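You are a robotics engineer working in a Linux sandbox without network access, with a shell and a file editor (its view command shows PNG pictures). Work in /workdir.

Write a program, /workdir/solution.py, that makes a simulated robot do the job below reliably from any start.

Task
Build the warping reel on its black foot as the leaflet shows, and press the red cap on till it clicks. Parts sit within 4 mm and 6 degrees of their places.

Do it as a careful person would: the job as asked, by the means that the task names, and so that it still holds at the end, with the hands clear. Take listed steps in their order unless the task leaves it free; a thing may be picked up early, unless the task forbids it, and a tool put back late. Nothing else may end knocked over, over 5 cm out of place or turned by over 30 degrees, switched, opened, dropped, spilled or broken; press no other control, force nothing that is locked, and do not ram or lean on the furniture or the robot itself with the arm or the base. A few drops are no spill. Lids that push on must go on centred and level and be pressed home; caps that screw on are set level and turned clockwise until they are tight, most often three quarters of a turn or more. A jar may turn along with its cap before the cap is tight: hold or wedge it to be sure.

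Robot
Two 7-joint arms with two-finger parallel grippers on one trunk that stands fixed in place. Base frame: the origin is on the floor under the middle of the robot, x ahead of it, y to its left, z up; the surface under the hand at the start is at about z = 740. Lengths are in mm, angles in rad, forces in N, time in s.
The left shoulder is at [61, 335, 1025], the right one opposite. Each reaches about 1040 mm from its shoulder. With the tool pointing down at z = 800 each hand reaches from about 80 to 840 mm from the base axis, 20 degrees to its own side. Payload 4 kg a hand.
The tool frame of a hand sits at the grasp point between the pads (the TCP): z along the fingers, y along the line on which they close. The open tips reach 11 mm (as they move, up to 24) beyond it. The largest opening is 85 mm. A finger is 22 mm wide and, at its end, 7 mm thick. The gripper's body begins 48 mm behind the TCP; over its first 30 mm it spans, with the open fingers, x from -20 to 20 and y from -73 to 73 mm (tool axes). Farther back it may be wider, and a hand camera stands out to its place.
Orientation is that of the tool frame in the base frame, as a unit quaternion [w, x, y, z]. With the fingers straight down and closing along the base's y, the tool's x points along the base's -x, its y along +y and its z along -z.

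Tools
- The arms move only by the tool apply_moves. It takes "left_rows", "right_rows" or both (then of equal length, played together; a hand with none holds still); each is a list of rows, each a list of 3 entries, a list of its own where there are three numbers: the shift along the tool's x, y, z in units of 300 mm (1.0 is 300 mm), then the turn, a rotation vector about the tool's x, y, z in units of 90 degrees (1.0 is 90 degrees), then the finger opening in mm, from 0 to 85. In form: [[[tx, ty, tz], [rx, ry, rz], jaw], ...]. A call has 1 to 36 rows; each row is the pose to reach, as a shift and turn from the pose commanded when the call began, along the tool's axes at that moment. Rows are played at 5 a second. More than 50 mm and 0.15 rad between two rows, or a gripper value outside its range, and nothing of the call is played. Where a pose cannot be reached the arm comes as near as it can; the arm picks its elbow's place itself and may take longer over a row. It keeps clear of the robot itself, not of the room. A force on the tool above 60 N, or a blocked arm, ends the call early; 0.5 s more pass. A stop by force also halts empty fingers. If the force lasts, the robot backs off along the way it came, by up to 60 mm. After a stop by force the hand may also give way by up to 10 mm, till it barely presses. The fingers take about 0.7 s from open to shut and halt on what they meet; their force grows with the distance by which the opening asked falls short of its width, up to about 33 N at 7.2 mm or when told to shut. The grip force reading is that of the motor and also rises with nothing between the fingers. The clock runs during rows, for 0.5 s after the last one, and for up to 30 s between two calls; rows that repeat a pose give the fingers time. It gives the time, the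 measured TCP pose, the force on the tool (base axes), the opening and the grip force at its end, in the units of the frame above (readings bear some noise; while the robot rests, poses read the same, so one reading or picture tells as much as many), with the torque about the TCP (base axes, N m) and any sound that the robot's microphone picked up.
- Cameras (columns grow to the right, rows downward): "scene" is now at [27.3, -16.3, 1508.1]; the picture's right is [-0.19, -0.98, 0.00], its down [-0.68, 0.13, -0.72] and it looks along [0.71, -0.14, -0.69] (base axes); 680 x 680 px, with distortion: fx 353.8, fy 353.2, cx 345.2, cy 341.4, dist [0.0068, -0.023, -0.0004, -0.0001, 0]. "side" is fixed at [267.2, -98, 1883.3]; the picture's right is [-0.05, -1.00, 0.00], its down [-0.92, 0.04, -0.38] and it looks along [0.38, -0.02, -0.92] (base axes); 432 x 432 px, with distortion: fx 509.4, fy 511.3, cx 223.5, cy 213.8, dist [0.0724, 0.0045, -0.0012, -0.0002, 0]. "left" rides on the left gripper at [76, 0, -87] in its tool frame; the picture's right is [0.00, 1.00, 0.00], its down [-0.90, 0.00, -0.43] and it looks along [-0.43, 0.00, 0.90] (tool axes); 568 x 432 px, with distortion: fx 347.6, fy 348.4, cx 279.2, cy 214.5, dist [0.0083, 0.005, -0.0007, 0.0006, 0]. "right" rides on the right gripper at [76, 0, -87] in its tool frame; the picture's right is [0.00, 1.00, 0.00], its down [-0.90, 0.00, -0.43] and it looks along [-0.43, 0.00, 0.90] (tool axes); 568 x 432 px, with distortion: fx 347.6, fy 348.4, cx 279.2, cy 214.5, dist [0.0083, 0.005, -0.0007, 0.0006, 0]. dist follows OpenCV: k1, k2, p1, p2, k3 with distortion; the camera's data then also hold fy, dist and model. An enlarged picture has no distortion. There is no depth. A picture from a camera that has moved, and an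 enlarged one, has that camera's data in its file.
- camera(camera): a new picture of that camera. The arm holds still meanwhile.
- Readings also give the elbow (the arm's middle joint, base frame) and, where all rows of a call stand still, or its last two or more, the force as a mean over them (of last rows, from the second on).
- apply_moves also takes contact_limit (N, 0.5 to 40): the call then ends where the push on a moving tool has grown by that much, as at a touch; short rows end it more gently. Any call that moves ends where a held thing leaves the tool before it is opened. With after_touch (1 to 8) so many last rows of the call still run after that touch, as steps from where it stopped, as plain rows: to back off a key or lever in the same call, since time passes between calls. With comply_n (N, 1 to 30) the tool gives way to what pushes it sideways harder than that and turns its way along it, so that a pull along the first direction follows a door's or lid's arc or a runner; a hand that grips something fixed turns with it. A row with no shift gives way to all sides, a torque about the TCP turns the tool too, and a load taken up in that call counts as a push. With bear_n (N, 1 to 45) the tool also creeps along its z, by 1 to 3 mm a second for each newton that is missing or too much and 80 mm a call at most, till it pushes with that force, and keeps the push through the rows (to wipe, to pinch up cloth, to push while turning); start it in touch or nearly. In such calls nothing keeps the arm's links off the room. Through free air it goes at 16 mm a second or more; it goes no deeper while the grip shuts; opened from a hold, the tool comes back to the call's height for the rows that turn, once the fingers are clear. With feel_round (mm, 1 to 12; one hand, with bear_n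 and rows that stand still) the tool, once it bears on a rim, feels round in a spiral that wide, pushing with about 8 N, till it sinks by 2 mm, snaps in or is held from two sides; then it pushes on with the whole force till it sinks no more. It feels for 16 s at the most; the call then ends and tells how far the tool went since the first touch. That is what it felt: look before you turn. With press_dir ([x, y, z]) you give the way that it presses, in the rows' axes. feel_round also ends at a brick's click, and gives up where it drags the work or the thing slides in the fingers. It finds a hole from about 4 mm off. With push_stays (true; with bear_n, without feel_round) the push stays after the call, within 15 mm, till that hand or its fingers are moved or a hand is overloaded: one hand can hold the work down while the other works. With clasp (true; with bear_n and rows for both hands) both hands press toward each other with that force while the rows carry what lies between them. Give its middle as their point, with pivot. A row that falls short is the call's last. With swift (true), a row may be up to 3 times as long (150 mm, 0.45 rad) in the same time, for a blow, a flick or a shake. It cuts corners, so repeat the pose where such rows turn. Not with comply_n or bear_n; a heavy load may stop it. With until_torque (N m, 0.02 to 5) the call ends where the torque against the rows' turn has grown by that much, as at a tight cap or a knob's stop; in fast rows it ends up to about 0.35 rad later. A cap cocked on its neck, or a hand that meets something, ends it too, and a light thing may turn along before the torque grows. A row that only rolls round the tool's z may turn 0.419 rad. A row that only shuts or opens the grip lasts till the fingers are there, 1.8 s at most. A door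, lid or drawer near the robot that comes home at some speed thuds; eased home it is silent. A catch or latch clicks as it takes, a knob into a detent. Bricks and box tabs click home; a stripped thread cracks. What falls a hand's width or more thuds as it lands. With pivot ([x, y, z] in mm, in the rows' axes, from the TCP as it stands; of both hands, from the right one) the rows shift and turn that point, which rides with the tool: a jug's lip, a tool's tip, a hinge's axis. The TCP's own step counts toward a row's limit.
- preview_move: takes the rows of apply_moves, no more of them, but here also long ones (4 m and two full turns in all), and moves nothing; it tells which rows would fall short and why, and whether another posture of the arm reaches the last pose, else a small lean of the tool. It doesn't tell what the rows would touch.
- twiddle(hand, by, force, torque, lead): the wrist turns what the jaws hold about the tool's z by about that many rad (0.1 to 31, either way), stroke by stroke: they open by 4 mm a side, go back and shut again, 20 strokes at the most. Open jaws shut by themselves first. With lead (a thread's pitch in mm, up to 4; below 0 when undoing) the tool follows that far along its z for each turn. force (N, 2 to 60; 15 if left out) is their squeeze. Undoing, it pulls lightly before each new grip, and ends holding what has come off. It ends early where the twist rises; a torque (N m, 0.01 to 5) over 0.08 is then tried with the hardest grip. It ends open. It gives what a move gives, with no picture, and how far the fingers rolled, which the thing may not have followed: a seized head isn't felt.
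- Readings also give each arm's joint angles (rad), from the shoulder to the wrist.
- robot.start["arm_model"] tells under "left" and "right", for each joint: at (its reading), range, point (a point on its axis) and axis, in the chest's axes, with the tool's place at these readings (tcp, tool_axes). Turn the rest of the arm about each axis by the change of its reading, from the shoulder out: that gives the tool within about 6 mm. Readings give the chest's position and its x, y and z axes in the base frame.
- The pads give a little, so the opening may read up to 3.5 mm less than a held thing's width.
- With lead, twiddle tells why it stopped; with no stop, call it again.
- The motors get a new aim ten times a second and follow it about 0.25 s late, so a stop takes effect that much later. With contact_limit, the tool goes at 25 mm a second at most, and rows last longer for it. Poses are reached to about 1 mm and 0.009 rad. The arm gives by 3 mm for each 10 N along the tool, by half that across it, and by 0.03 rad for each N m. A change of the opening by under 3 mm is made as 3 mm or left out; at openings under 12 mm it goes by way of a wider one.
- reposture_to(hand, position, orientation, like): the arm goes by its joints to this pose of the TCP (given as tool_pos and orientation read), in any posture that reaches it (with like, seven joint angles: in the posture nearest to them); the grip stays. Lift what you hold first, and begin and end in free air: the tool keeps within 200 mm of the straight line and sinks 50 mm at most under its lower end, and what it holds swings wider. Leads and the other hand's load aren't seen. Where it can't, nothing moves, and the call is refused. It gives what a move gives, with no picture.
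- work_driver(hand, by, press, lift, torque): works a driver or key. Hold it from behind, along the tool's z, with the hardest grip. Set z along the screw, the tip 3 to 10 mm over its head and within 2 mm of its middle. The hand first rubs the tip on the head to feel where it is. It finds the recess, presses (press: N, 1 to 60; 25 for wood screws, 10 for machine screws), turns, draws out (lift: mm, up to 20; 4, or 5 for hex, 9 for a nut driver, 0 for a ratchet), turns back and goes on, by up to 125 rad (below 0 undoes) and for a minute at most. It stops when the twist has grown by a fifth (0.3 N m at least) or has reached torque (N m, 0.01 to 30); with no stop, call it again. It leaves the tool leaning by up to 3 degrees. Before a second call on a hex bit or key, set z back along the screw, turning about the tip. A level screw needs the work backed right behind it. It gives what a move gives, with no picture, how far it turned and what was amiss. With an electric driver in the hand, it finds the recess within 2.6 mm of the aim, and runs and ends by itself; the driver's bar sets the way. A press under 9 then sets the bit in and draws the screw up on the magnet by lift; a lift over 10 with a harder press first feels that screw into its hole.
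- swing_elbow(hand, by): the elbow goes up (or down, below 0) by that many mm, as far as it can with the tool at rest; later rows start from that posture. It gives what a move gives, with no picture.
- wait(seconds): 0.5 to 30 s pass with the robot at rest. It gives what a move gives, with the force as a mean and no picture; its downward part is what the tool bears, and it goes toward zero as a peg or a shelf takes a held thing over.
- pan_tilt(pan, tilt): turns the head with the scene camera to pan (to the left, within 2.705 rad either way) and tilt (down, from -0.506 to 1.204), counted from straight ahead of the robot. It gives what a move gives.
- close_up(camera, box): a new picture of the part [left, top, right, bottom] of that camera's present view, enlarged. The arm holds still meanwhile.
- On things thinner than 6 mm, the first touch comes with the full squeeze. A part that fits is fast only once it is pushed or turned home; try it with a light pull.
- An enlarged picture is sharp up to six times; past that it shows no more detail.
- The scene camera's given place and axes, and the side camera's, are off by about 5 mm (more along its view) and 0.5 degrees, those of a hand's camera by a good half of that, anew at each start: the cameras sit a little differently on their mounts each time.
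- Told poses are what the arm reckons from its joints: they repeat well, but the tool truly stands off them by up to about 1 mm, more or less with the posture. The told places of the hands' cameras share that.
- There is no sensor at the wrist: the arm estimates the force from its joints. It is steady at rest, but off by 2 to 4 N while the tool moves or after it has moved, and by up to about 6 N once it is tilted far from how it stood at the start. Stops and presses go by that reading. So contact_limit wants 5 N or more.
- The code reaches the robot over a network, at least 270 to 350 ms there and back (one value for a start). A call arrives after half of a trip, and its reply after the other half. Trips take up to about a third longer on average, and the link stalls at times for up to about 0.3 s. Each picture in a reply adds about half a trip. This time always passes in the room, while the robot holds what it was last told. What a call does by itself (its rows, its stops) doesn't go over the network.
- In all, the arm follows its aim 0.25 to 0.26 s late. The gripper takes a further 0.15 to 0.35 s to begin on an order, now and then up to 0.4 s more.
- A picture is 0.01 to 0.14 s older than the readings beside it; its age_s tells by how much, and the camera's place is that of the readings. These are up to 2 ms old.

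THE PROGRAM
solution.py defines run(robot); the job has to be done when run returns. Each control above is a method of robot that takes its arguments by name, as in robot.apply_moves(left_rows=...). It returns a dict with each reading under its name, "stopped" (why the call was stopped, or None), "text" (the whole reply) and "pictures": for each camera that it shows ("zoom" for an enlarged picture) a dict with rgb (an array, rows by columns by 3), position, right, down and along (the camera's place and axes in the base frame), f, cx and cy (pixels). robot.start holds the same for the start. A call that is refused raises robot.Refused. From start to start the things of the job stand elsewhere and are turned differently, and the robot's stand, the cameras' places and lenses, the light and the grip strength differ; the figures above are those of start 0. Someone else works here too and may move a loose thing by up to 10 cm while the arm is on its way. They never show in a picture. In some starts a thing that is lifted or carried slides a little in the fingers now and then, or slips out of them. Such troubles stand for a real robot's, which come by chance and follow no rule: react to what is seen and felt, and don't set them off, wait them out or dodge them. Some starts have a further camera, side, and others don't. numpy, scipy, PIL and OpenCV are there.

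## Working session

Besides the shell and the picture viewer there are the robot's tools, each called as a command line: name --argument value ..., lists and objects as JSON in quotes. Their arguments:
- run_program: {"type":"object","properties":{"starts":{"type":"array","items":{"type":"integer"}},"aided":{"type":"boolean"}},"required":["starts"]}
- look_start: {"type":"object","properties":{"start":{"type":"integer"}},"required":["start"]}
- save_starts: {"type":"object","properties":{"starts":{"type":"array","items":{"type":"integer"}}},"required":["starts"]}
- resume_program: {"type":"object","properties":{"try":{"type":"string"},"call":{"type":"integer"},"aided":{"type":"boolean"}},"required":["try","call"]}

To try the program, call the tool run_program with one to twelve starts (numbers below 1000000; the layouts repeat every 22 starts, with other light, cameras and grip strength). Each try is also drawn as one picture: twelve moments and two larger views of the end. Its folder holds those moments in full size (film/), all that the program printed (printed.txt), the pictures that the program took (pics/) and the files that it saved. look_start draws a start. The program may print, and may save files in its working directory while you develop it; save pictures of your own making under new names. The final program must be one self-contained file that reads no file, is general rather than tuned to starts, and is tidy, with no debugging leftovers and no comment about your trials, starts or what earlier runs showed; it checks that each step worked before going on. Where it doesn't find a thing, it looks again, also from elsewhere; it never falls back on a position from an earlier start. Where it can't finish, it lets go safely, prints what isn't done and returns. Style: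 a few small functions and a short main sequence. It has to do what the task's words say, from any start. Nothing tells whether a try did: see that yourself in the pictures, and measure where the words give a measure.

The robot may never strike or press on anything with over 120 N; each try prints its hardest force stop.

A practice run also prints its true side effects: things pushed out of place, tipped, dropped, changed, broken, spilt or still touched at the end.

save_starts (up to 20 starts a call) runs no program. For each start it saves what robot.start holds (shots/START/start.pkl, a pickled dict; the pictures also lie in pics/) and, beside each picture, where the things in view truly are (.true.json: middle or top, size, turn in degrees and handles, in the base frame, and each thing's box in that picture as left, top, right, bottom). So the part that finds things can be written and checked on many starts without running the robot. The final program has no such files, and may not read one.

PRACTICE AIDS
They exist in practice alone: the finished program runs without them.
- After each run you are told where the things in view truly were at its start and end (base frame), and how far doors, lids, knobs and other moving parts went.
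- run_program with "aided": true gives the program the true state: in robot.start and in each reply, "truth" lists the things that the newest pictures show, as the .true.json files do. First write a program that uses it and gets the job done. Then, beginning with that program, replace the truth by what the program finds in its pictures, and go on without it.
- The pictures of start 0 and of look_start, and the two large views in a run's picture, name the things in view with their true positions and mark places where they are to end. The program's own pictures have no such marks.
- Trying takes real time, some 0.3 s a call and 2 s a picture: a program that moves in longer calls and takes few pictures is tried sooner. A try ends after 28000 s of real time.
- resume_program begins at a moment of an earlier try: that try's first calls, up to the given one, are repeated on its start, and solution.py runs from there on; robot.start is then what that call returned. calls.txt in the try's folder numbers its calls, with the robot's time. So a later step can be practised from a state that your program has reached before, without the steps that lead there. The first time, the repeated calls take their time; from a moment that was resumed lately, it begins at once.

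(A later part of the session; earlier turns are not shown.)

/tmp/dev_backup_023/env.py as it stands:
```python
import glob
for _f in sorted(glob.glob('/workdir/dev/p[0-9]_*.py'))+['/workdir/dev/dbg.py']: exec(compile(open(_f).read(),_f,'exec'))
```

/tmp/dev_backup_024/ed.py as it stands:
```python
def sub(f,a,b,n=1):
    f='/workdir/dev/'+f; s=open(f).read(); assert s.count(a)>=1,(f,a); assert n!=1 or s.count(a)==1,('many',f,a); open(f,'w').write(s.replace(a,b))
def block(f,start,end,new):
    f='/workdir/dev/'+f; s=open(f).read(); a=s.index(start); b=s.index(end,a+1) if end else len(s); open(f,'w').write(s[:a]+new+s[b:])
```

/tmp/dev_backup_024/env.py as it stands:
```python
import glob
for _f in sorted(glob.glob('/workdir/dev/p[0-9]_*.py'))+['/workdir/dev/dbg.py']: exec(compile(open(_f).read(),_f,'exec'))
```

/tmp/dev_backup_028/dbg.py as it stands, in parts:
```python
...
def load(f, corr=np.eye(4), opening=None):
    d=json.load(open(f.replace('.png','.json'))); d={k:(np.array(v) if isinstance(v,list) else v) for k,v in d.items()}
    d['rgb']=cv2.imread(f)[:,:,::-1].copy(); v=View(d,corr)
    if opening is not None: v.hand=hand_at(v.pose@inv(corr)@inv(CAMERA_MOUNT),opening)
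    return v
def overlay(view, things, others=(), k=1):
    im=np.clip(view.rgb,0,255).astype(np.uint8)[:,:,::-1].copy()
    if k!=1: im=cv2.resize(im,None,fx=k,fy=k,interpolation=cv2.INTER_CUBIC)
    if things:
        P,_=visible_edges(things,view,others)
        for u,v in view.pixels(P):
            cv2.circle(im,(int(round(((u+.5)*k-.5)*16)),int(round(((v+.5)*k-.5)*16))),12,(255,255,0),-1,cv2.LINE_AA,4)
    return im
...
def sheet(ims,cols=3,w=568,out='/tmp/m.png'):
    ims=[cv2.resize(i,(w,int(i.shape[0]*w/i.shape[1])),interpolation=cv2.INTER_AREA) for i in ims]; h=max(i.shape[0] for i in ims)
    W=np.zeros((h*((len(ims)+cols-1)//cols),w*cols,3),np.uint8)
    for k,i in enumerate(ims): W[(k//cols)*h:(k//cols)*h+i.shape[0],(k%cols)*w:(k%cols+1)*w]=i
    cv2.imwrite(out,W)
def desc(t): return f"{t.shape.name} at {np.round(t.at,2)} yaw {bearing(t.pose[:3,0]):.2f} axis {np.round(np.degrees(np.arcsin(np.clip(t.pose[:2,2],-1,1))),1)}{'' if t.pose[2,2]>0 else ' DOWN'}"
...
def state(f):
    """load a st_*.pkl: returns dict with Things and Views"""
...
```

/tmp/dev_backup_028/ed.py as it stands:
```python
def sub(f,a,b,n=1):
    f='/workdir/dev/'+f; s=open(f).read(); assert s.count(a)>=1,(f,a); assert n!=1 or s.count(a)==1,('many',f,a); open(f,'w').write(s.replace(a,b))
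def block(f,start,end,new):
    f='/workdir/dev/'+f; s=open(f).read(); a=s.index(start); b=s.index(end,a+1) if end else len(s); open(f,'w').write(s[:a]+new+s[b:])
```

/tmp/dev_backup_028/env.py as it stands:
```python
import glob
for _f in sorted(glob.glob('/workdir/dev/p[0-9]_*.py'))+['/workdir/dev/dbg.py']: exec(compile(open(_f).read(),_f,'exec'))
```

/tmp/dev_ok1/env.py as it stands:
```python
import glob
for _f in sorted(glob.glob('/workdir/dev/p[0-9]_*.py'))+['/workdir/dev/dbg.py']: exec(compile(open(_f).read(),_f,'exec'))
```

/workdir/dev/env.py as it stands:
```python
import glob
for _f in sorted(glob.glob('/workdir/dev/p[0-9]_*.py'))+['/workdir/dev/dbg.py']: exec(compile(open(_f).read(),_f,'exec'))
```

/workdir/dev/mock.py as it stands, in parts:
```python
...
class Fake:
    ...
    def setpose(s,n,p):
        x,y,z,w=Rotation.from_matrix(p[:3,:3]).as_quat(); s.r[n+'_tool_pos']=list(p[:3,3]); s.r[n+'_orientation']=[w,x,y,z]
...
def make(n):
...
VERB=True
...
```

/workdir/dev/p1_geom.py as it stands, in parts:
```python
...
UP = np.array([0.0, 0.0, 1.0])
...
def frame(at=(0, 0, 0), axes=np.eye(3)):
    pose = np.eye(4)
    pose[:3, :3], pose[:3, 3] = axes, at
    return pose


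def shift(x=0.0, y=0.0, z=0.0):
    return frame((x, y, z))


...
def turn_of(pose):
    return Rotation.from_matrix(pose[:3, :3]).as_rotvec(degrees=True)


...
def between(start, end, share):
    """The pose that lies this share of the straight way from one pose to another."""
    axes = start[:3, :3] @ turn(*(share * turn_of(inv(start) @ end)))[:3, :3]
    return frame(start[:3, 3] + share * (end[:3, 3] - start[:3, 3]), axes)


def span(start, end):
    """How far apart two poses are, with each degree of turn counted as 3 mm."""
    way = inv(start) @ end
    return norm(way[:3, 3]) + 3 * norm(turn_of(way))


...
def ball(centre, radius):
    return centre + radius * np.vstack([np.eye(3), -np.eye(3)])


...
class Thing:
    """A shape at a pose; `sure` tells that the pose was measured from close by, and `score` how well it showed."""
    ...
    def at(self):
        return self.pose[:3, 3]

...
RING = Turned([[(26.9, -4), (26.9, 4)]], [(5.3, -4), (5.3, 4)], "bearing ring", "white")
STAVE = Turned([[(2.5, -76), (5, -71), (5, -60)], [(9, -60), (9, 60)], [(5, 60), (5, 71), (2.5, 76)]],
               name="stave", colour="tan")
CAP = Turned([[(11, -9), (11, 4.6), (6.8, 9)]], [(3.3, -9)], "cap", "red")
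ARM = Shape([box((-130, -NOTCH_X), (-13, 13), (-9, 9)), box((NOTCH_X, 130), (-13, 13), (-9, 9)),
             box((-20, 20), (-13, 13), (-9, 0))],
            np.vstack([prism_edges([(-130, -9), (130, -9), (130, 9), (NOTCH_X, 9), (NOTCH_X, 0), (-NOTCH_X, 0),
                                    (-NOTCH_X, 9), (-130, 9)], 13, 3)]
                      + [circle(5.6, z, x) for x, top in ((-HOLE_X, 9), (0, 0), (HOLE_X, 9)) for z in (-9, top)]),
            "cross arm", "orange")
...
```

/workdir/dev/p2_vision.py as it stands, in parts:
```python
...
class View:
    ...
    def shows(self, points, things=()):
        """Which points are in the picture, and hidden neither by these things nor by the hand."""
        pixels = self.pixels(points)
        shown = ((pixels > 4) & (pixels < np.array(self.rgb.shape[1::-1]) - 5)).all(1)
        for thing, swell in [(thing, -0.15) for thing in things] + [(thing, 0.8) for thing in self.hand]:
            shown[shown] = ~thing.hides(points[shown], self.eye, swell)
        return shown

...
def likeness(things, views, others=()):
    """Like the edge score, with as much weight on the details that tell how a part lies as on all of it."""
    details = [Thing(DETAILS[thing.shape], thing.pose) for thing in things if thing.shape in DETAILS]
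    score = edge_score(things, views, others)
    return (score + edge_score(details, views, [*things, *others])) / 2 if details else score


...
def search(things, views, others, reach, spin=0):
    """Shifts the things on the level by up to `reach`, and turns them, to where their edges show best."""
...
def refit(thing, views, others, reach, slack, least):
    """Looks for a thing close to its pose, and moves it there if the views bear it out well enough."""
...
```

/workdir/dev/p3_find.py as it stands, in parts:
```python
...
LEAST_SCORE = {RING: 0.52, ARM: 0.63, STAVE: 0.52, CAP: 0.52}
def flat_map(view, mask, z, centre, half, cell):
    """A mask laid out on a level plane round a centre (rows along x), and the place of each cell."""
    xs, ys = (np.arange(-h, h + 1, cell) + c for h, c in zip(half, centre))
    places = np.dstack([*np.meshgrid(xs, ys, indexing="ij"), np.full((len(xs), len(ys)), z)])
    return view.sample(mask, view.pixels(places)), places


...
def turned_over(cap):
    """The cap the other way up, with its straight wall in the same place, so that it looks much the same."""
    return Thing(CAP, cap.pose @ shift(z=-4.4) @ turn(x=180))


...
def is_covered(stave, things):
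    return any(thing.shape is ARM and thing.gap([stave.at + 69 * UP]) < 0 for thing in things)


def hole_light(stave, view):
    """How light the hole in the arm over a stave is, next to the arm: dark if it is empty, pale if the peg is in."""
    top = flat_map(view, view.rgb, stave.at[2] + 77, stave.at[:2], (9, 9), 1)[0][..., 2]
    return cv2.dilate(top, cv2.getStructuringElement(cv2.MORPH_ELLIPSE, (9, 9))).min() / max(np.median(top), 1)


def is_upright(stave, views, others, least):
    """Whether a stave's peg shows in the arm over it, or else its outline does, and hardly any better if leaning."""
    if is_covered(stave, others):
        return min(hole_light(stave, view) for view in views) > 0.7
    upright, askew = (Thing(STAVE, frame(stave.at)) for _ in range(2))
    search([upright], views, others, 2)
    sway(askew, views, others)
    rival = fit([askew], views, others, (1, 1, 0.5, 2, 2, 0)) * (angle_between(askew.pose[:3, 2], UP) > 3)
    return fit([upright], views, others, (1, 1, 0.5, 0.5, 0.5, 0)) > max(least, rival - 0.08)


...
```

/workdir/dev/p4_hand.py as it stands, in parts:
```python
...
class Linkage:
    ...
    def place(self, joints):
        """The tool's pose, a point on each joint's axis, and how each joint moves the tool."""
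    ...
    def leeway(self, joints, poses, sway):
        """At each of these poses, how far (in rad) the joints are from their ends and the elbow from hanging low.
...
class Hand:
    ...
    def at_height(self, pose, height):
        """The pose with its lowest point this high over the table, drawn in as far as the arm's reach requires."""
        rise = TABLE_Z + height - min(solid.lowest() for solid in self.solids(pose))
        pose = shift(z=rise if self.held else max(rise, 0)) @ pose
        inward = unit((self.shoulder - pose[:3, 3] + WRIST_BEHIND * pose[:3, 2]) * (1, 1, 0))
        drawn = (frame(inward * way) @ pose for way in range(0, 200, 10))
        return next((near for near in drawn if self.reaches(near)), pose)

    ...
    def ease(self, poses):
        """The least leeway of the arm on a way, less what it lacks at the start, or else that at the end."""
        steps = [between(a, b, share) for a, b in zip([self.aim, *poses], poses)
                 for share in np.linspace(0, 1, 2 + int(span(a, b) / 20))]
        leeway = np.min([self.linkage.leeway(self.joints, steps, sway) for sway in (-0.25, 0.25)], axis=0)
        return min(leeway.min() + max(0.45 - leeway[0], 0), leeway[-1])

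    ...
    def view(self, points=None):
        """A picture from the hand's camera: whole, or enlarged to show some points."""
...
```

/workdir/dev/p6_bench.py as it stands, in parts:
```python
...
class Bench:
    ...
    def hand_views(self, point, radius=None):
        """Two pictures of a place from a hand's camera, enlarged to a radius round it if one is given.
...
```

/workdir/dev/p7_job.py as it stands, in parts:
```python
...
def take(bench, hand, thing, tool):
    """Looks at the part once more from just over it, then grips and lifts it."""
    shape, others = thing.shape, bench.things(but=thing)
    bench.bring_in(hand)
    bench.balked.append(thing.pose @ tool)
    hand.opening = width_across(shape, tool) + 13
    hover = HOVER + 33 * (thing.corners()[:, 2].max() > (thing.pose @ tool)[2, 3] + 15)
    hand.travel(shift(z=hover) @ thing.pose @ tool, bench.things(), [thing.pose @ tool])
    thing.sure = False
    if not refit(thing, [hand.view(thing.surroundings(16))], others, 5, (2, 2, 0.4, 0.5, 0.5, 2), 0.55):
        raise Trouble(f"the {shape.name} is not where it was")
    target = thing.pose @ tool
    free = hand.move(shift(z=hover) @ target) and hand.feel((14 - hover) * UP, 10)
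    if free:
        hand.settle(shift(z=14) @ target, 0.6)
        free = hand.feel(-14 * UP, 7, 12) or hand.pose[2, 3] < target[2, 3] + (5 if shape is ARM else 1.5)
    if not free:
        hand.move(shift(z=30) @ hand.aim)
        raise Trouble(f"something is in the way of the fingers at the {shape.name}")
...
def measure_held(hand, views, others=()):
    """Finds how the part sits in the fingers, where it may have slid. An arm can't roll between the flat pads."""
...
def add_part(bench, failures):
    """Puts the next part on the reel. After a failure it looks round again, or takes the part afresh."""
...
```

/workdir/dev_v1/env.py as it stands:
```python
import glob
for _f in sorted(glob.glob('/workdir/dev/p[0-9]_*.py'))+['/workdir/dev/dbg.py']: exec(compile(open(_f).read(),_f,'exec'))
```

```bash
cd /workdir; cat > /tmp/t17.py <<'E'
exec(open('/workdir/dev/env.py').read())
S=pickle.load(open('/tmp/capset.pkl','rb'))
out=[]
for f in S['take']:
    s=state(f); vs=s['views']; known=s['fixed']+[t for t in s['loose'] if t.shape is not CAP]; r=[]
    for t in (s['thing'],turned_over(s['thing'])):
        refit(t,vs,known,5,(2,2,0.4,0.5,0.5,2),0.0); r.append(round(float(likeness([t],vs,known)),2))
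    out.append((r,f[5:18]))
print('take',sorted(out))
class H: pass
out=[]
for f in S['held']:
    s=state(f); vs=s['views']; n=[n for n,h in s['held'].items() if h][0]; r=[]
    for t in (s['held'][n],turned_over(s['held'][n])):
        h=H(); h.pose=s['hands'][n][0]; h.held=Thing(CAP,t.pose); bo=best_of
        def best_of(*a,**k):
            x=bo(*a,**k); r.append(round(float(x[1]),2)); return x
        with suppress(Trouble): measure_held(h,vs)
        best_of=bo
    out.append((r,f[5:18]))
print('held',sorted(out))
E
python3 /tmp/t17.py
```

```text
take [([0.09, 0.06], '028_start27/s'), ([0.28, 0.56], '031_start253/'), ([0.36, 0.92], '031_start244/'), ([0.38, 0.68], '031_start253/'), ([0.38, 0.7], '031_start253/'), ([0.51, 0.4], '022_start6/st'), ([0.59, 0.38], '031_start244/'), ([0.59, 0.39], '024_start18/s'), ([0.62, 0.37], '017_start3/st'), ([0.62, 0.38], '031_start227/'), ([0.64, 0.36], '028_start25/s'), ([0.65, 0.39], '028_start23/s'), ([0.65, 0.42], '022_start7/st'), ([0.67, 0.4], '028_start54/s'), ([0.67, 0.43], '018_start4/st'), ([0.69, 0.4], '024_start16/s'), ([0.69, 0.4], '024_start24/s'), ([0.71, 0.4], '023_start11/s'), ([0.71, 0.5], '023_start12/s'), ([0.72, 0.39], '023_start13/s'), ([0.72, 0.39], '024_start15/s'), ([0.72, 0.4], '024_start17/s'), ([0.72, 0.4], '031_start253/'), ([0.73, 0.38], '023_start9/st'), ([0.74, 0.39], '031_start252/'), ([0.74, 0.41], '024_start14/s'), ([0.75, 0.4], '028_start22/s'), ([0.75, 0.4], '028_start27/s'), ([0.75, 0.41], '023_start8/st'), ([0.75, 0.41], '031_start231/'), ([0.76, 0.41], '031_start247/'), ([0.77, 0.38], '031_start26/s'), ([0.77, 0.4], '020_start5/st'), ([0.78, 0.41], '025_start19/s'), ([0.79, 0.4], '020_start5/st'), ([0.79, 0.4], '024_start19/s'), ([0.79, 0.43], '028_start58/s'), ([0.8, 0.4], '026_start19/s'),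 ([0.8, 0.4], '027_start19/s'), ([0.82, 0.36], '024_start32/s'), ([0.84, 0.39], '028_start41/s')]
held [([0.36, 0.87], '031_start253/'), ([0.37, 0.85], '031_start244/'), ([0.38, 0.62], '031_start253/'), ([0.38, 0.84], '031_start244/'), ([0.38, 0.84], '031_start244/'), ([0.4, 0.88], '031_start253/'), ([0.63, 0.37], '023_start9/st'), ([0.65, 0.37], '028_start25/s'), ([0.65, 0.38], '024_start17/s'), ([0.65, 0.4], '024_start15/s'), ([0.67, 0.39], '023_start8/st'), ([0.68, 0.37], '020_start5/st'), ([0.68, 0.37], '031_start247/'), ([0.68, 0.38], '028_start23/s'), ([0.68, 0.38], '031_start231/'), ([0.68, 0.43], '028_start27/s'), ([0.69, 0.4], '022_start7/st'), ([0.69, 0.4], '023_start13/s'), ([0.69, 0.41], '017_start3/st'), ([0.69, 0.41], '028_start22/s'), ([0.69, 0.41], '031_start26/s'), ([0.7, 0.37], '031_start227/'), ([0.7, 0.43], '023_start11/s'), ([0.7, 0.44], '028_start54/s'), ([0.7, 0.45], '024_start14/s'), ([0.71, 0.44], '018_start4/st'), ([0.73, 0.42], '024_start24/s'), ([0.73, 0.44], '024_start16/s'), ([0.73, 0.45], '023_start12/s'), ([0.74, 0.34], '031_start253/'), ([0.77, 0.39], '025_start19/s'), ([0.77, 0.46], '024_start18/s'), ([0.78, 0.4], '024_start19/s'), ([0.78, 0.4], '027_start19/s'), ([0.79, 0.38], '031_start252/'), ([0.79, 0.4], '022_start6/st'), ([0.8, 0.41], '024_start32/s'), ([0.82, 0.38], '028_start58/s'), ([0.82, 0.39], '026_start19/s'), ([0.83, 0.39], '028_start41/s')]
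```

```bash
cd /workdir; cat > /tmp/t18.py <<'E'
exec(open('/workdir/dev/env.py').read())
ims=[]
s=state('runs/031_start253/st_265_upright.pkl'); v=s['views'][0]
ims+=[overlay(v,[]),overlay(v,s['built'],[s['foot']])]
print([desc(t) for t in s['built']],desc(s['foot']))
s=state('runs/031_start253/st_296_upright.pkl')
for v in s['views']: ims.append(overlay(v,[t for t in s['built'] if t.shape is ARM],[s['foot']]))
sheet(ims,2,700)
E
python3 /tmp/t18.py
```

```text
['bearing ring at [659.36  52.59 770.  ] yaw 135.00 axis [0. 0.]', 'cross arm at [660.2   51.83 783.  ] yaw -72.38 axis [ 0. -0.]', 'cross arm at [660.28  52.01 783.  ] yaw 20.26 axis [-0. -0.] DOWN', 'stave at [695.04 -57.79 852.  ] yaw 13.10 axis [ 0. -0.]', 'stave at [625.41 161.42 852.  ] yaw 28.33 axis [ 0. -0.]', 'stave at [768.31  91.9  852.  ] yaw 30.35 axis [-0.  0.]', 'stave at [551.73  12.02 852.  ] yaw 31.10 axis [-0.  0.]', 'cross arm at [660.16  51.86 921.  ] yaw -72.06 axis [ 0. -0.]', 'cross arm at [659.83  51.86 921.  ] yaw 20.42 axis [-0.  0.] DOWN'] foot at [659.97  52.06 740.  ] yaw 0.00 axis [0. 0.]
```

View /tmp/m.png

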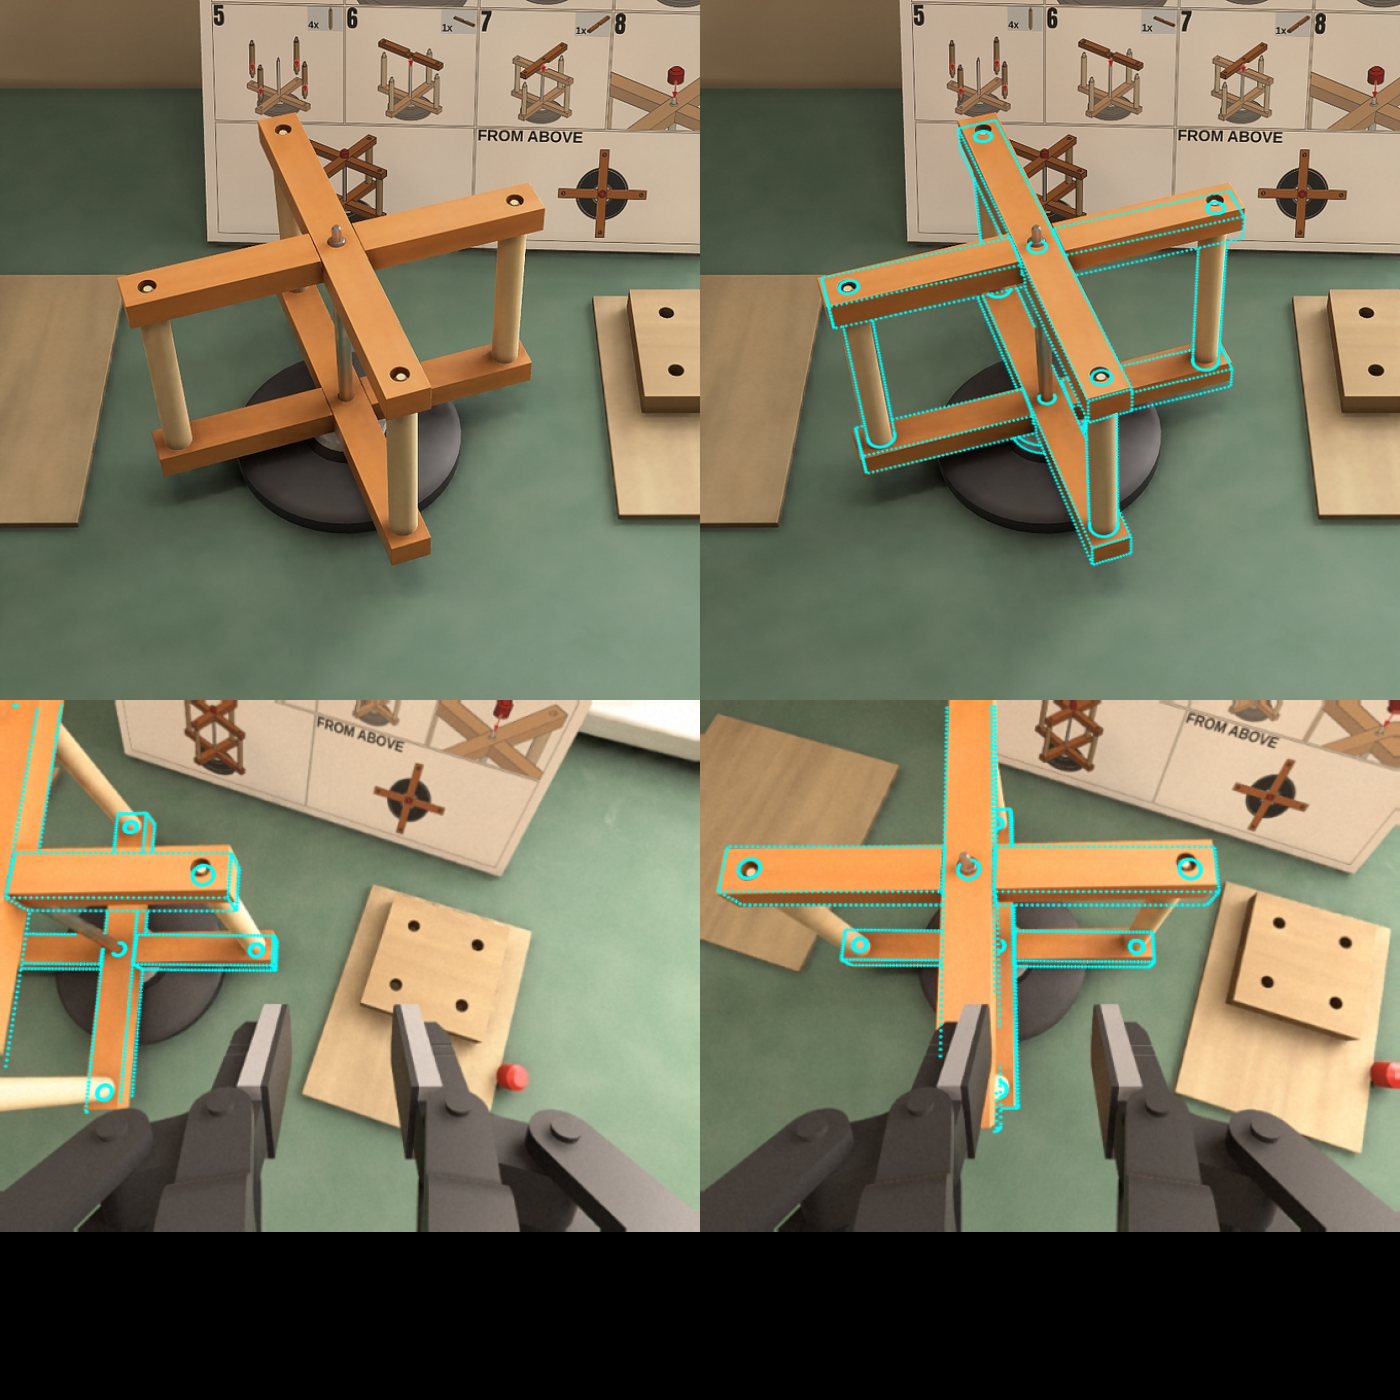

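```bash
cd /workdir; cat > /tmp/t19.py <<'E'
exec(open('/workdir/dev/env.py').read())
def new_light(stave, view):
    top = flat_map(view, view.rgb, stave.at[2] + 77, stave.at[:2], (12, 12), 1)[0][..., 2]
    widened = cv2.dilate(top, cv2.getStructuringElement(cv2.MORPH_ELLIPSE, (9, 9)))
    return widened[4:-4, 4:-4].min() / max(np.median(top[3:-3, 3:-3]), 1)
for f in sorted(glob.glob('runs/0*/st_*_upright.pkl')):
    d=pickle.load(open(f,'rb'))
    if sum(t[0]=='ARM' for t in d['built'])<3: continue
    s=state(f); out=[]
    for t in s['built']:
        if t.shape is STAVE and is_covered(t,s['built']):
            vs=[v for v in s['views'] if v.shows(ball(t.at+77*UP,1)).all()]
            rng=np.random.default_rng(0)
            pert=[[new_light(Thing(STAVE,frame(t.at+(*d,0))),v) for d in ((4,0),(-4,0),(0,4),(0,-4))] for v in vs]
            out.append(' '.join(f"{hole_light(t,v):.2f}>{new_light(t,v):.2f}[{min(p):.2f},{max(p):.2f}]" for v,p in zip(vs,pert)))
    print(f[5:23],len(s['views']),' | '.join(out))
E
python3 /tmp/t19.py
```

```text
025_start19/st_291 1 1.02>1.13[1.03,1.10] | 1.04>1.07[1.02,1.07]
025_start19/st_319 1 1.04>1.05[1.02,1.08] | 1.01>1.07[1.02,1.07] | 1.00>1.06[1.00,1.05] | 1.01>1.12[1.02,1.11]
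026_start19/st_330 1 1.01>1.15[1.03,1.09] | 1.04>1.07[1.04,1.07] | 0.18>0.18[0.18,0.18] | 0.98>1.09[1.00,1.07]
027_start19/st_330 1 1.03>1.16[1.02,1.08] | 1.03>1.06[1.02,1.06] | 0.26>0.26[0.26,0.26] | 0.99>1.09[1.00,1.07]
027_start19/st_334 2  |  | 0.16>0.16[0.16,0.16] 0.13>0.13[0.13,0.13] | 1.01>1.03[1.01,1.04]
027_start19/st_382 1 1.03>1.13[1.05,1.12] | 1.03>1.08[1.03,1.07]
027_start19/st_413 1 1.03>1.11[1.02,1.10] | 1.02>1.06[1.03,1.06] | 1.00>1.03[0.99,1.07] | 1.00>1.07[1.02,1.06]
027_start19/st_417 2  | 0.99>1.02[1.01,1.02] | 1.01>1.03[0.97,1.03] 1.02>1.02[0.99,1.02] | 
028_start22/st_227 1 1.01>1.04[1.03,1.11] | 1.01>1.06[1.02,1.06]
028_start22/st_274 1 0.99>1.08[1.02,1.09] | 1.01>1.04[1.02,1.04] | 1.01>1.12[1.01,1.10] | 0.99>1.02[1.01,1.03]
028_start23/st_262 1 1.00>1.07[1.03,1.06] | 1.02>1.02[1.02,1.06]
028_start23/st_298 1 1.00>1.09[1.03,1.09] | 1.02>1.05[1.03,1.07] | 1.01>1.03[1.01,1.08] | 1.02>1.05[1.03,1.06]
028_start25/st_243 1 1.03>1.04[1.01,1.08] | 1.01>1.06[1.02,1.07]
028_start25/st_265 1 1.03>1.05[1.01,1.08] | 1.03>1.06[1.02,1.07]
028_start25/st_293 1 1.03>1.04[1.00,1.04] | 1.01>1.08[1.02,1.08] | 1.01>1.02[1.00,1.06] | 1.02>1.04[1.03,1.06]
028_start27/st_245 1 1.02>1.03[1.02,1.04] | 1.02>1.07[1.00,1.05]
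028_start27/st_280 1 1.02>1.02[1.02,1.07] | 1.00>1.07[1.01,1.05] | 0.99>1.00[0.99,1.10] | 1.01>1.04[1.01,1.03]
028_start27/st_290 1 1.01>1.03[1.02,1.06] | 1.01>1.06[1.01,1.04] | 1.00>1.01[0.99,1.11] | 1.01>1.03[1.01,1.03]
028_start41/st_235 1 0.94>1.05[0.47,1.08] | 1.00>1.09[1.04,1.10]
028_start41/st_273 1 1.04>1.04[0.47,1.05] | 1.02>1.10[1.04,1.08] | 1.00>1.03[0.63,1.03] | 1.02>1.04[0.76,1.05]
028_start54/st_241 1 0.98>1.02[1.02,1.06] | 1.00>1.04[1.00,1.06]
028_start54/st_274 1 0.99>1.03[1.03,1.05] | 1.01>1.06[1.01,1.06] | 1.01>1.05[0.99,1.07] | 1.01>1.02[1.02,1.03]
028_start58/st_254 1 0.99>1.02[1.00,1.02] | 1.01>1.03[1.01,1.03]
028_start58/st_281 1 1.03>1.04[1.02,1.03] | 1.03>1.04[1.01,1.04] | 1.04>1.05[1.03,1.06] | 1.00>1.02[1.01,1.02]
031_start227/st_22 1 0.98>1.09[1.02,1.05] | 1.02>1.08[1.01,1.06]
031_start227/st_25 1 0.95>1.06[1.02,1.04] | 1.03>1.08[1.03,1.06] | 1.03>1.05[1.03,1.05] | 1.00>1.08[1.01,1.05]
031_start231/st_29 1 1.04>1.11[1.04,1.08] | 1.03>1.08[1.02,1.06]
031_start231/st_32 1 1.03>1.13[1.04,1.09] | 1.03>1.07[1.04,1.06] | 1.04>1.14[1.02,1.13] | 1.01>1.02[1.01,1.03]
031_start244/st_28 1 1.01>1.03[1.02,1.07] | 1.01>1.02[1.01,1.04]
031_start244/st_30 1 1.01>1.04[1.02,1.06] | 1.02>1.03[1.01,1.04] | 1.01>1.03[1.00,1.04] | 1.01>1.04[1.01,1.04]
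031_start244/st_33 1 1.01>1.03[1.01,1.08] | 1.01>1.03[1.00,1.04] | 1.02>1.03[1.00,1.04] | 1.01>1.05[1.01,1.05]
031_start247/st_24 1 1.01>1.03[1.02,1.06] | 1.02>1.04[1.00,1.05]
031_start247/st_26 1 1.02>1.03[1.02,1.06] | 1.01>1.03[1.01,1.03] | 0.99>1.01[0.99,1.10] | 1.01>1.01[1.00,1.04]
031_start252/st_23 1 1.01>1.02[1.01,1.03] | 1.02>1.05[1.01,1.07]
031_start252/st_27 1 1.02>1.03[1.02,1.05] | 1.02>1.06[1.02,1.07]
031_start252/st_29 1 1.02>1.03[1.01,1.05] | 1.00>1.07[1.02,1.07] | 1.03>1.09[1.01,1.12] | 0.99>1.04[1.01,1.07]
031_start253/st_22 1 0.36>0.37[0.37,1.03] | 1.01>1.05[1.01,1.05]
031_start253/st_23 2 0.94>1.03[0.69,1.03] 1.02>1.03[0.67,1.02] | 1.02>1.05[1.02,1.04]
031_start253/st_26 1 0.36>0.36[0.36,1.03] | 1.01>1.03[1.01,1.05] | 0.99>0.99[0.99,1.00] | 1.01>1.02[1.01,1.03]
031_start253/st_26 2 1.00>1.00[0.64,1.01] 0.94>1.02[0.45,1.02] |  |  | 0.99>1.00[0.98,1.02]
031_start253/st_27 1 0.37>0.38[0.37,1.03] | 1.01>1.04[1.02,1.05] | 0.99>0.99[0.99,0.99] | 1.01>1.02[1.01,1.03]
031_start253/st_28 2 0.71>1.00[0.62,1.01] 1.00>1.02[0.77,1.02] | 1.02>1.05[1.02,1.05] |  | 
031_start253/st_29 1 0.36>0.37[0.37,1.03] | 1.01>1.04[1.02,1.05] | 0.99>0.99[0.99,1.00] | 1.01>1.02[1.01,1.02]
031_start253/st_29 2 0.68>1.01[0.62,1.02] 0.97>1.02[0.80,1.02] | 1.02>1.04[1.02,1.05] |  | 
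031_start253/st_36 1 1.01>1.04[1.01,1.05] | 0.98>0.98[0.98,0.99] | 1.02>1.02[1.00,1.03] | 0.35>0.36[0.36,1.02]
031_start253/st_36 2  |  | 0.99>0.99[0.99,1.01] | 0.98>0.99[0.68,1.00] 0.70>1.01[0.42,1.02]
031_start253/st_47 1 1.02>1.04[1.02,1.06] | 0.35>0.35[0.35,1.02]
031_start253/st_47 2  | 0.99>1.00[0.66,1.01] 1.00>1.01[0.45,1.02]
031_start253/st_50 1 1.01>1.03[1.02,1.05] | 0.99>0.99[0.99,1.01] | 1.01>1.02[1.01,1.03] | 0.36>0.37[0.36,1.03]
031_start253/st_51 2  |  | 0.98>1.00[0.97,1.02] | 0.98>1.00[0.66,1.02] 0.81>1.02[0.46,1.03]
031_start26/st_231 1 1.00>1.02[0.77,1.09] | 1.02>1.04[1.02,1.05]
031_start26/st_268 1 1.03>1.03[0.86,1.08] | 1.01>1.06[1.03,1.06] | 1.02>1.04[1.00,1.11] | 1.01>1.09[1.00,1.06]
```

```bash
cd /workdir; PYTHONPATH=/workdir/dev python3 - <<'E'
from ed import *
block('p3_find.py','def hole_light(','def is_upright(','''def hole_light(stave, view):
    """How light the hole in the arm over a stave is, next to the arm: dark if it is empty, pale if the peg is in."""
    top, places = flat_map(view, view.rgb[..., 2], stave.at[2] + 77, stave.at[:2], (12, 12), 1)
    widened = cv2.dilate(top, cv2.getStructuringElement(cv2.MORPH_ELLIPSE, (9, 9)))
    radius = norm(places[..., :2] - stave.at[:2], axis=2)
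    return widened[radius < 7].min() / max(np.median(top[radius < 11]), 1)


''')
sub('p3_find.py','return min(hole_light(stave, view) for view in views) > 0.7','return min(hole_light(stave, view) for view in views) > 0.55')
sub('p7_job.py','''others, 5, (2, 2, 0.4, 0.5, 0.5, 2), 0.55):''','''others, 5, (2, 2, 0.4, 0.5, 0.5, 2),
                 LEAST_SCORE[shape] - 0.07):''')
E
sed -i '2,5d; s/new_light/hole_light/g; s/{hole_light(t,v):.2f}>//' /tmp/t19.py; python3 /tmp/t19.py | grep "0\.[0-8]"
```

```text
026_start19/st_330 1 1.19[1.06,1.21] | 1.27[1.06,1.24] | 0.18[0.18,1.04] | 1.11[1.04,1.14]
027_start19/st_330 1 1.21[1.06,1.22] | 1.28[1.05,1.26] | 0.26[0.26,1.03] | 1.11[1.04,1.16]
027_start19/st_334 2  |  | 0.16[0.16,0.16] 0.13[0.13,0.96] | 1.08[1.02,1.06]
031_start253/st_22 1 1.03[0.37,1.04] | 1.19[1.01,1.19]
031_start253/st_26 1 1.03[0.45,1.08] | 1.23[1.01,1.19] | 0.99[0.99,1.00] | 1.11[1.02,1.13]
031_start253/st_27 1 1.03[0.45,1.07] | 1.20[1.02,1.26] | 0.99[0.99,1.02] | 1.13[1.02,1.15]
031_start253/st_29 1 1.03[0.44,1.06] | 1.20[1.02,1.24] | 0.99[0.99,1.02] | 1.12[1.02,1.15]
031_start253/st_36 1 1.16[1.01,1.19] | 0.99[0.98,1.01] | 1.11[1.02,1.18] | 1.06[0.54,1.06]
031_start253/st_47 1 1.19[1.02,1.19] | 1.03[0.43,1.08]
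031_start253/st_50 1 1.13[1.02,1.16] | 0.99[0.99,1.01] | 1.12[1.02,1.13] | 1.05[0.42,1.06]
```

```bash
cd /workdir; sed -i 's/widened\[radius < 7\]/widened[radius < 8.5]/' dev/p3_find.py; python3 /tmp/t19.py | grep "0\.[0-8]"; cat dev/mock.py
```

```text
026_start19/st_330 1 1.19[1.03,1.08] | 1.11[1.06,1.17] | 0.18[0.18,0.18] | 1.09[1.02,1.07]
027_start19/st_330 1 1.20[1.02,1.08] | 1.07[1.05,1.18] | 0.26[0.26,0.26] | 1.09[1.02,1.07]
027_start19/st_334 2  |  | 0.16[0.16,0.16] 0.13[0.13,0.13] | 1.04[1.02,1.05]
031_start253/st_22 1 0.95[0.37,1.03] | 1.15[1.01,1.05]
031_start253/st_23 2 1.05[0.69,1.02] 1.03[0.83,1.02] | 1.06[1.02,1.05]
031_start253/st_26 1 0.76[0.36,1.03] | 1.13[1.01,1.12] | 0.99[0.99,1.00] | 1.02[1.01,1.09]
031_start253/st_26 2 1.02[0.89,1.01] 1.03[0.67,1.03] |  |  | 1.00[1.00,1.02]
031_start253/st_27 1 0.77[0.38,1.03] | 1.11[1.02,1.15] | 0.99[0.99,1.00] | 1.02[1.02,1.11]
031_start253/st_28 2 1.04[0.62,1.04] 1.04[0.77,1.03] | 1.05[1.02,1.06] |  | 
031_start253/st_29 1 0.75[0.37,1.03] | 1.10[1.02,1.15] | 0.99[0.99,1.00] | 1.02[1.02,1.12]
031_start253/st_29 2 1.03[0.62,1.04] 1.03[0.80,1.03] | 1.05[1.02,1.05] |  | 
031_start253/st_36 1 1.10[1.01,1.14] | 0.99[0.98,1.00] | 1.02[1.02,1.11] | 0.46[0.36,1.02]
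031_start253/st_36 2  |  | 1.01[1.01,1.02] | 1.01[0.68,1.02] 1.03[0.43,1.04]
031_start253/st_47 1 1.06[1.02,1.08] | 0.82[0.35,1.02]
031_start253/st_47 2  | 1.04[0.84,1.04] 1.01[0.75,1.04]
031_start253/st_50 1 1.04[1.02,1.08] | 0.99[0.99,1.01] | 1.02[1.02,1.12] | 0.82[0.37,1.03]
031_start253/st_51 2  |  | 1.00[1.01,1.03] | 1.02[0.75,1.03] 1.03[0.58,1.03]
# kinematic dry run of the planner on saved layouts (no pictures, perception replaced by the truth)
exec(open('/workdir/dev/env.py').read())
import time,sys
class Fake:
    class Refused(Exception): pass
    def __init__(s,start): s.start=start; s.r={k:v for k,v in start.items() if k!='pictures'}; s.t=0; s.rows=0; s.bench=None
    def setpose(s,n,p):
        x,y,z,w=Rotation.from_matrix(p[:3,:3]).as_quat(); s.r[n+'_tool_pos']=list(p[:3,3]); s.r[n+'_orientation']=[w,x,y,z]
    def apply_moves(s,**k):
        for h in s.bench.hands:
            rows=k.get(h.name+'_rows')
            if rows:
                assert len(rows)<=36
                P=[h.aim]+[h.aim@frame(np.array(r[0])*300,turn(*np.array(r[1])*90)[:3,:3]) for r in rows]
                for a,b in zip(P,P[1:]):
                    w=inv(a)@b; assert norm(w[:3,3])<=50 and norm(turn_of(w))<=8.59,(norm(w[:3,3]),norm(turn_of(w)))
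                s.follow(h,P); s.setpose(h.name,P[-1]); s.t+=len(rows)/5+0.85
                j=rows[-1][2]; s.r[h.name+'_gripper_width']=j if j>0 else s.w
        s.r['text']='snap' if 'bear_n' in k else ''; s.r['stopped']=None
        return dict(s.r)
    def follow(s,h,P,q=None):
        q=np.array(h.joints if q is None else q); L=h.linkage
        for a,b in zip(P,P[1:]):
            for pose in [between(a,b,k/3) for k in (1,2,3,3)]:
                tool,points,J=L.place(q); miss=np.r_[(pose-tool)[:3,3]/300,np.radians(turn_of(pose@inv(tool)))]
                q+=J@np.linalg.solve(J.T@J+0.001*np.eye(6),miss)
            s.least=min(s.least,L.leeway(q,[b],0)[0])
        s.r[h.name+'_joint angles']=q.round(3).tolist()
    least=9
    def reposture_to(s,hand,like,**k):
        h=getattr(s.bench,hand); s.t+=3; s.follow(h,[h.rest]*4,like); s.setpose(hand,h.rest); VERB and print('     reposture'); return dict(s.r)
    def swing_elbow(s,**k): return dict(s.r)
def layout(n):
    T={}
    for f in sorted(glob.glob(f'/workdir/shots/{n}/pics/*.true.json')):
        for t in json.load(open(f))['things']: T[t['name']+str(np.round(t['centre']))]=t
    return list(T.values())
def make(n):
    st=pickle.load(open(f'/workdir/shots/{n}/start.pkl','rb')); r=Fake(st); b=Bench(r); r.bench=b; L=layout(n)
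    if not L: return None
    v=View(st['pictures']['scene']); b.overview=v; b.table=table_outline(v); foot=find_foot(v); b.leaflet=find_leaflet(v.keep_to(b.table),foot)
    for t in L:
        c=t['centre']; nm=t['name']
        if nm=='reel foot': b.foot=Thing(FOOT,shift(*c[:2],740))
        if nm=='stave rack': b.rack=Thing(RACK,shift(*c[:2],740)@turn(z=t['yaw']+90))
        sh={'cross arm':ARM,'reel stave':STAVE,'white bearing ring':RING,'red end cap':CAP}.get(nm)
        if sh: b.loose.append(Thing(sh,frame(c)@turn(z=t['yaw'])@turn(x=t['tilt'])))
    if b.foot is None: b.foot=foot
    sv=[t for t in L if t['name']=='reel stave']
    if b.rack is None and len(sv)==4: b.rack=Thing(RACK,shift(*np.mean([t['centre'] for t in sv],0)[:2],740)@turn(z=wrapped(sv[0]['yaw']+90,90))@shift(-39))
    move_all([b.leaflet],frame(b.foot.at-foot.at))
    for h in b.hands: r.setpose(h.name,h.rest); r.reposture_to(h.name,[-0.6,0.1,0,1.9,0,0.9,0.1]); h.readings.update(r.r); h.aim=h.rest
    board=[t for t in b.loose if t.shape is ARM]; c=np.mean([t.at for t in board],0)
    b.board=Thing(Shape([box((-120,120),(-110,110),(0,6))]),shift(*c[:2],740))
    return r,b
Hand.view=lambda s,p=None:type('V',(),{'keep_to':lambda s,t:s})()
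refit=lambda *a:True
measure_held=lambda *a:None
Bench.follow_foot=Bench.follow_arms=lambda *a:None
Bench.check_staves=lambda b:[h.park(b.things()) for h in b.hands]
Bench.survey=lambda b:[h.park(b.things()) for h in b.hands]
Bench.is_bare=lambda b,t:t.clearance(b.things()+[b.board])>=30
def _scan(b,views,shape,sure=False):
    new=[Thing(t.shape,t.pose) for t in b.loose if t.shape is shape]
    for t in new: t.sure=True
    b.loose=[t for t in b.loose if t.shape is not shape]+new
Bench.scan=_scan
Bench.check_seat=lambda b,v,sure,seat:b.built.append(Thing(b.next_shape(),seat)) or []
_take=take
def _tool(p): return f"{np.round(p[:3,3]).tolist()} head {wrapped(bearing(p[:3,1])+90):.0f} tilt {tilt_of(p):.0f}"
def take(b,h,t,tool):
    b.robot.w=width_across(t.shape,tool); VERB and print('  take',desc(t),h.name,_tool(t.pose@tool)); _take(b,h,t,tool)
_lg=let_go
def let_go(h): VERB and print('     put',desc(h.held),_tool(h.pose)); _lg(h)
VERB=True
if __name__=='__main__':
    VERB='-v' in sys.argv
    for n in [int(a) for a in sys.argv[1:] if a.isdigit()]:
        m=make(n)
        if not m: continue
        r,b=m; t0=time.process_time(); print('start',n,'foot',b.foot.at[:2],[sum(t.shape is s for t in b.loose) for s in (ARM,STAVE,RING,CAP)],b.rack is not None)
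        if not b.rack: continue
        going=True
        for h in b.hands:
            b.bring_in(h)
            for swing, tilt, distance in ((0, 45, 300), (45, 58, 230), (0, 28, 290), (-45, 58, 230)):
                for pose in h.viewpoints(b.foot.at + 80 * UP, b.things(), (distance, distance + 40), swing, tilts=(tilt, tilt + 10)): h.travel(pose,b.things())
        print('     calib least',round(r.least,2),round(r.t)); r.least=9
        while going and len(b.built)<10:
            t1=time.process_time(); going=persist(r,partial(add_part,b),2); VERB and print('     cpu',round(time.process_time()-t1,1),'least',round(r.least,2)); r.least=9
        for h in b.hands: persist(r,partial(stand_back,b,h),3)
        print('   built',len(b.built),'yaw',b.parts(ARM) and round(bearing(b.parts(ARM)[0].pose[:3,0])),'robot s',round(r.t),'cpu',round(time.process_time()-t0),flush=True)
```

```bash
cd /workdir; cat > dev/mc.py <<'E'
# Monte Carlo: winding of the wrist when an arm is fetched after a retry
import sys
src=open('/workdir/dev/mock.py').read().split("VERB=True")[0]; exec(src); VERB=False
rng=np.random.default_rng(0)
def follow(s,h,P,q=None):
    free=q is None; q=np.array(h.joints if q is None else q); L=h.linkage; drift=rng.normal()*0.012*free; prev=None
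    for a,b in zip(P,P[1:]):
        n=np.linalg.svd(L.place(q)[2].T)[2][-1]; n=n*np.sign(n@prev if prev is not None else 1); prev=n
        q+=n*drift*min(span(a,b)/25,1.5)
        for pose in [between(a,b,k/3) for k in (1,2,3,3)]:
            tool,points,J=L.place(q); miss=np.r_[(pose-tool)[:3,3]/300,np.radians(turn_of(pose@inv(tool)))]
            q+=J@np.linalg.solve(J.T@J+0.001*np.eye(6),miss)
        lw=L.leeway(q,[b],0)[0]
        if h.held: s.least=min(s.least,lw)
        else: s.least0=min(s.least0,lw)
    s.r[h.name+'_joint angles']=q.round(3).tolist()
Fake.follow=follow; Fake.least0=9
def rep(s,hand,like,position,orientation):
    h=getattr(s.bench,hand); w,x,y,z=orientation; p=frame(position,Rotation.from_quat([x,y,z,w]).as_matrix()); s.t+=3
    l=s.least; s.follow(h,[p]*6,like); s.least=l; s.setpose(hand,p); s.reps+=[int(bool(h.held))]; return dict(s.r)
rows=[]
for n in [int(a) for a in sys.argv[1:]]:
    m=make(n)
    if not m or not m[1].rack: continue
    r,b=m; Fake_rep=Fake.reposture_to; r.reposture_to=partial(rep,r); r.reps=[]
    b.built=[Thing(RING,shift(*b.foot.at[:2],770))]; b.loose=[t for t in b.loose if t.shape is not RING]
    loose0=[(t.shape,t.pose.copy()) for t in b.loose]; built0=list(b.built); out=[]
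    for trial in range(4):
        rng=np.random.default_rng(n*10+trial)
        b.loose=[Thing(s,p) for s,p in loose0]; b.built=list(built0); b.balked=[]
        for h in b.hands: h.held=None; h.opening=40; r.setpose(h.name,h.rest); rep(r,h.name,[-0.6,0.1,0,1.9,0,0.9,0.1],h.rest[:3,3],np.roll(Rotation.from_matrix(h.rest[:3,:3]).as_quat(),1)); h.readings.update(r.r); h.aim=h.rest
        r.least=r.least0=9; r.reps=[]; t0=r.t; ok=True
        for k in range(2):
            b.looks=int(rng.integers(5))
            try:
                if rng.random()<0.5: b.hand_views(b.foot.at+43*UP)
                for t in b.loose: t.sure=rng.random()<0.3
                add_part(b,0)
            except Trouble as e: ok=str(e)[:22]; break
        out.append(f"{r.least:5.2f}/{r.least0:5.2f} {int(r.t-t0)}s{'R'*r.reps.count(0)}{'H'*r.reps.count(1)}{'' if ok is True else ' '+ok}"); rows.append((r.least,r.least0,r.t-t0))
    print(n,' | '.join(out),flush=True)
rows=np.array(rows); print('SUM',len(rows),'loaded<0:',(rows[:,0]<0).sum(),'<0.2:',(rows[:,0]<0.2).sum(),'empty<0:',(rows[:,1]<0).sum(),'mean s',rows[:,2].mean().round())
E
export OMP_NUM_THREADS=1 OPENBLAS_NUM_THREADS=1; time (python3 dev/mc.py 0 1 2 3 4 5 7 8 234 > /tmp/o0 2>&1 & python3 dev/mc.py 9 11 12 13 14 16 17 19 256 > /tmp/o1 2>&1; wait); cat /tmp/o0 /tmp/o1
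```

```text
0  0.62/ 0.71 135sR |  0.56/ 0.52 101s |  0.44/ 0.54 133sRR |  0.44/ 0.58 96s
1  0.64/ 0.73 139sR |  0.71/ 0.59 128sR |  0.29/ 0.27 137sRR |  0.52/ 0.51 137sRR
2  0.31/ 0.33 123sR |  0.43/ 0.54 118s |  0.89/ 0.89 106s |  0.33/ 0.35 132sRR
3  0.41/ 0.40 118sR |  0.39/ 0.30 118sR |  0.31/ 0.36 134sR |  0.39/ 0.50 131sR
4  0.45/ 0.55 107s |  0.66/ 0.34 117sR |  0.54/ 0.54 101s |  0.67/ 0.79 108s
5  0.54/ 0.56 115sR |  0.81/ 0.90 112s |  0.57/ 0.60 135sR |  0.53/ 0.57 98s
7  0.48/ 0.62 104s |  0.84/ 0.89 102s |  0.66/ 0.76 112s |  0.68/ 0.72 103s
8  0.42/ 0.23 102s |  0.48/ 0.59 105s |  0.50/ 0.63 101s |  0.82/ 0.53 118sR
234  0.39/ 0.49 105s |  0.38/ 0.53 133s |  0.43/ 0.57 129sR |  0.66/ 0.76 109s
SUM 36 loaded<0: 0 <0.2: 0 empty<0: 0 mean s 117.0
9  0.82/ 0.82 107s |  0.83/ 0.83 110s |  0.59/ 0.77 105s |  0.61/ 0.68 107s
11  1.03/ 0.85 107sR |  0.44/ 0.43 101s |  0.66/ 0.44 127s |  0.57/ 0.56 105s
12  0.95/ 0.41 124sR |  0.68/ 0.53 117sR |  0.34/ 0.45 147sRR |  0.58/ 0.61 130sR
13  0.90/ 0.30 137sR |  0.47/ 0.61 141sRR |  0.42/ 0.49 131sRR |  0.41/ 0.50 124sR
14  0.46/ 0.54 115s |  0.67/ 0.80 116sR |  0.86/ 0.95 120s |  0.30/ 0.39 98s
16  0.69/ 0.82 125sR |  0.67/ 0.65 117s |  0.58/ 0.41 126sRR |  0.48/ 0.37 133sR
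17  0.54/ 0.53 121sRR |  0.68/ 0.55 134sR |  0.45/ 0.43 138sRR |  0.57/ 0.62 139sR
19  0.69/ 0.69 124sRR |  0.62/ 0.61 108s |  0.68/ 0.65 134sRR |  0.65/ 0.63 119s
256  0.52/ 0.68 111s |  0.47/ 0.51 124sRR |  0.54/ 0.52 120sR |  0.54/ 0.62 122s
SUM 36 loaded<0: 0 <0.2: 0 empty<0: 0 mean s 122.0
real	2m37.099s
user	4m34.698s
sys	0m1.139s
```

```bash
cd /workdir; cat > /tmp/t20.py <<'E'
src=open('/workdir/dev/mock.py').read().split("VERB=True")[0]; exec(src); VERB=False
import re
r,b=make(234); out=[]
for f in sorted(glob.glob('runs/02[2-9]*/printed.txt')+glob.glob('runs/03*/printed.txt')):
    for l in open(f):
        m=re.search(r'#(\d+)\] took (left|right) (\S+) at (\[.*?\]) head (\S+) tilt (\S+) (\[.*\])',l)
        if not m: continue
        h=getattr(b,m[2]); q=np.array(eval(m[7])); h.readings[h.name+'_joint angles']=q; h.aim=h.linkage.place(q)[0]; h.opening=40
        e=h.ease([h.at_height(h.aim,220)]); out.append((round(e,2),f[5:17],m[1],m[2],q.tolist()))
out.sort(); print(len(out)); [print(*o) for o in out[:14]]
E
python3 /tmp/t20.py
```

```text
341
-0.13 028_start23/ 48 right [1.466, -1.775, 1.681, 2.122, 1.269, 0.595, 0.476]
0.18 024_start32/ 45 right [-1.477, 1.431, -1.213, 2.105, 1.529, 0.192, 0.162]
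0.18 028_start27/ 41 right [1.382, 1.501, 1.306, 2.122, -1.04, 0.302, -0.878]
0.2 031_start253 438 left [-0.792, 1.353, -1.391, 1.836, 1.0, 0.836, 0.756]
0.28 031_start234 119 left [0.733, 0.791, 0.532, 1.847, 1.585, -0.103, -2.082]
0.34 023_start13/ 233 left [0.878, 0.796, 0.857, 2.124, 1.038, -0.307, -1.621]
0.35 031_start253 330 right [0.079, 1.056, -0.321, 1.134, 0.105, 1.576, -0.333]
0.41 028_start54/ 43 right [-1.421, 1.318, -1.129, 2.063, 0.829, 0.141, 0.778]
0.42 024_start17/ 41 right [1.279, 1.286, 1.168, 2.131, -0.78, 0.145, -0.824]
0.44 024_start17/ 229 left [1.052, 0.796, 0.935, 2.229, 0.963, -0.422, -1.492]
0.45 024_start16/ 285 right [0.668, 1.021, 1.377, 2.155, -1.379, 0.745, -0.89]
0.45 031_start247 40 right [1.255, 1.258, 1.025, 2.103, -2.564, -0.204, 0.707]
0.48 028_start41/ 94 left [0.717, 0.764, 0.731, 2.068, 1.051, -0.332, -1.473]
0.49 028_start25/ 105 left [0.052, 0.742, -0.278, 1.869, 1.826, 0.262, -1.894]
```

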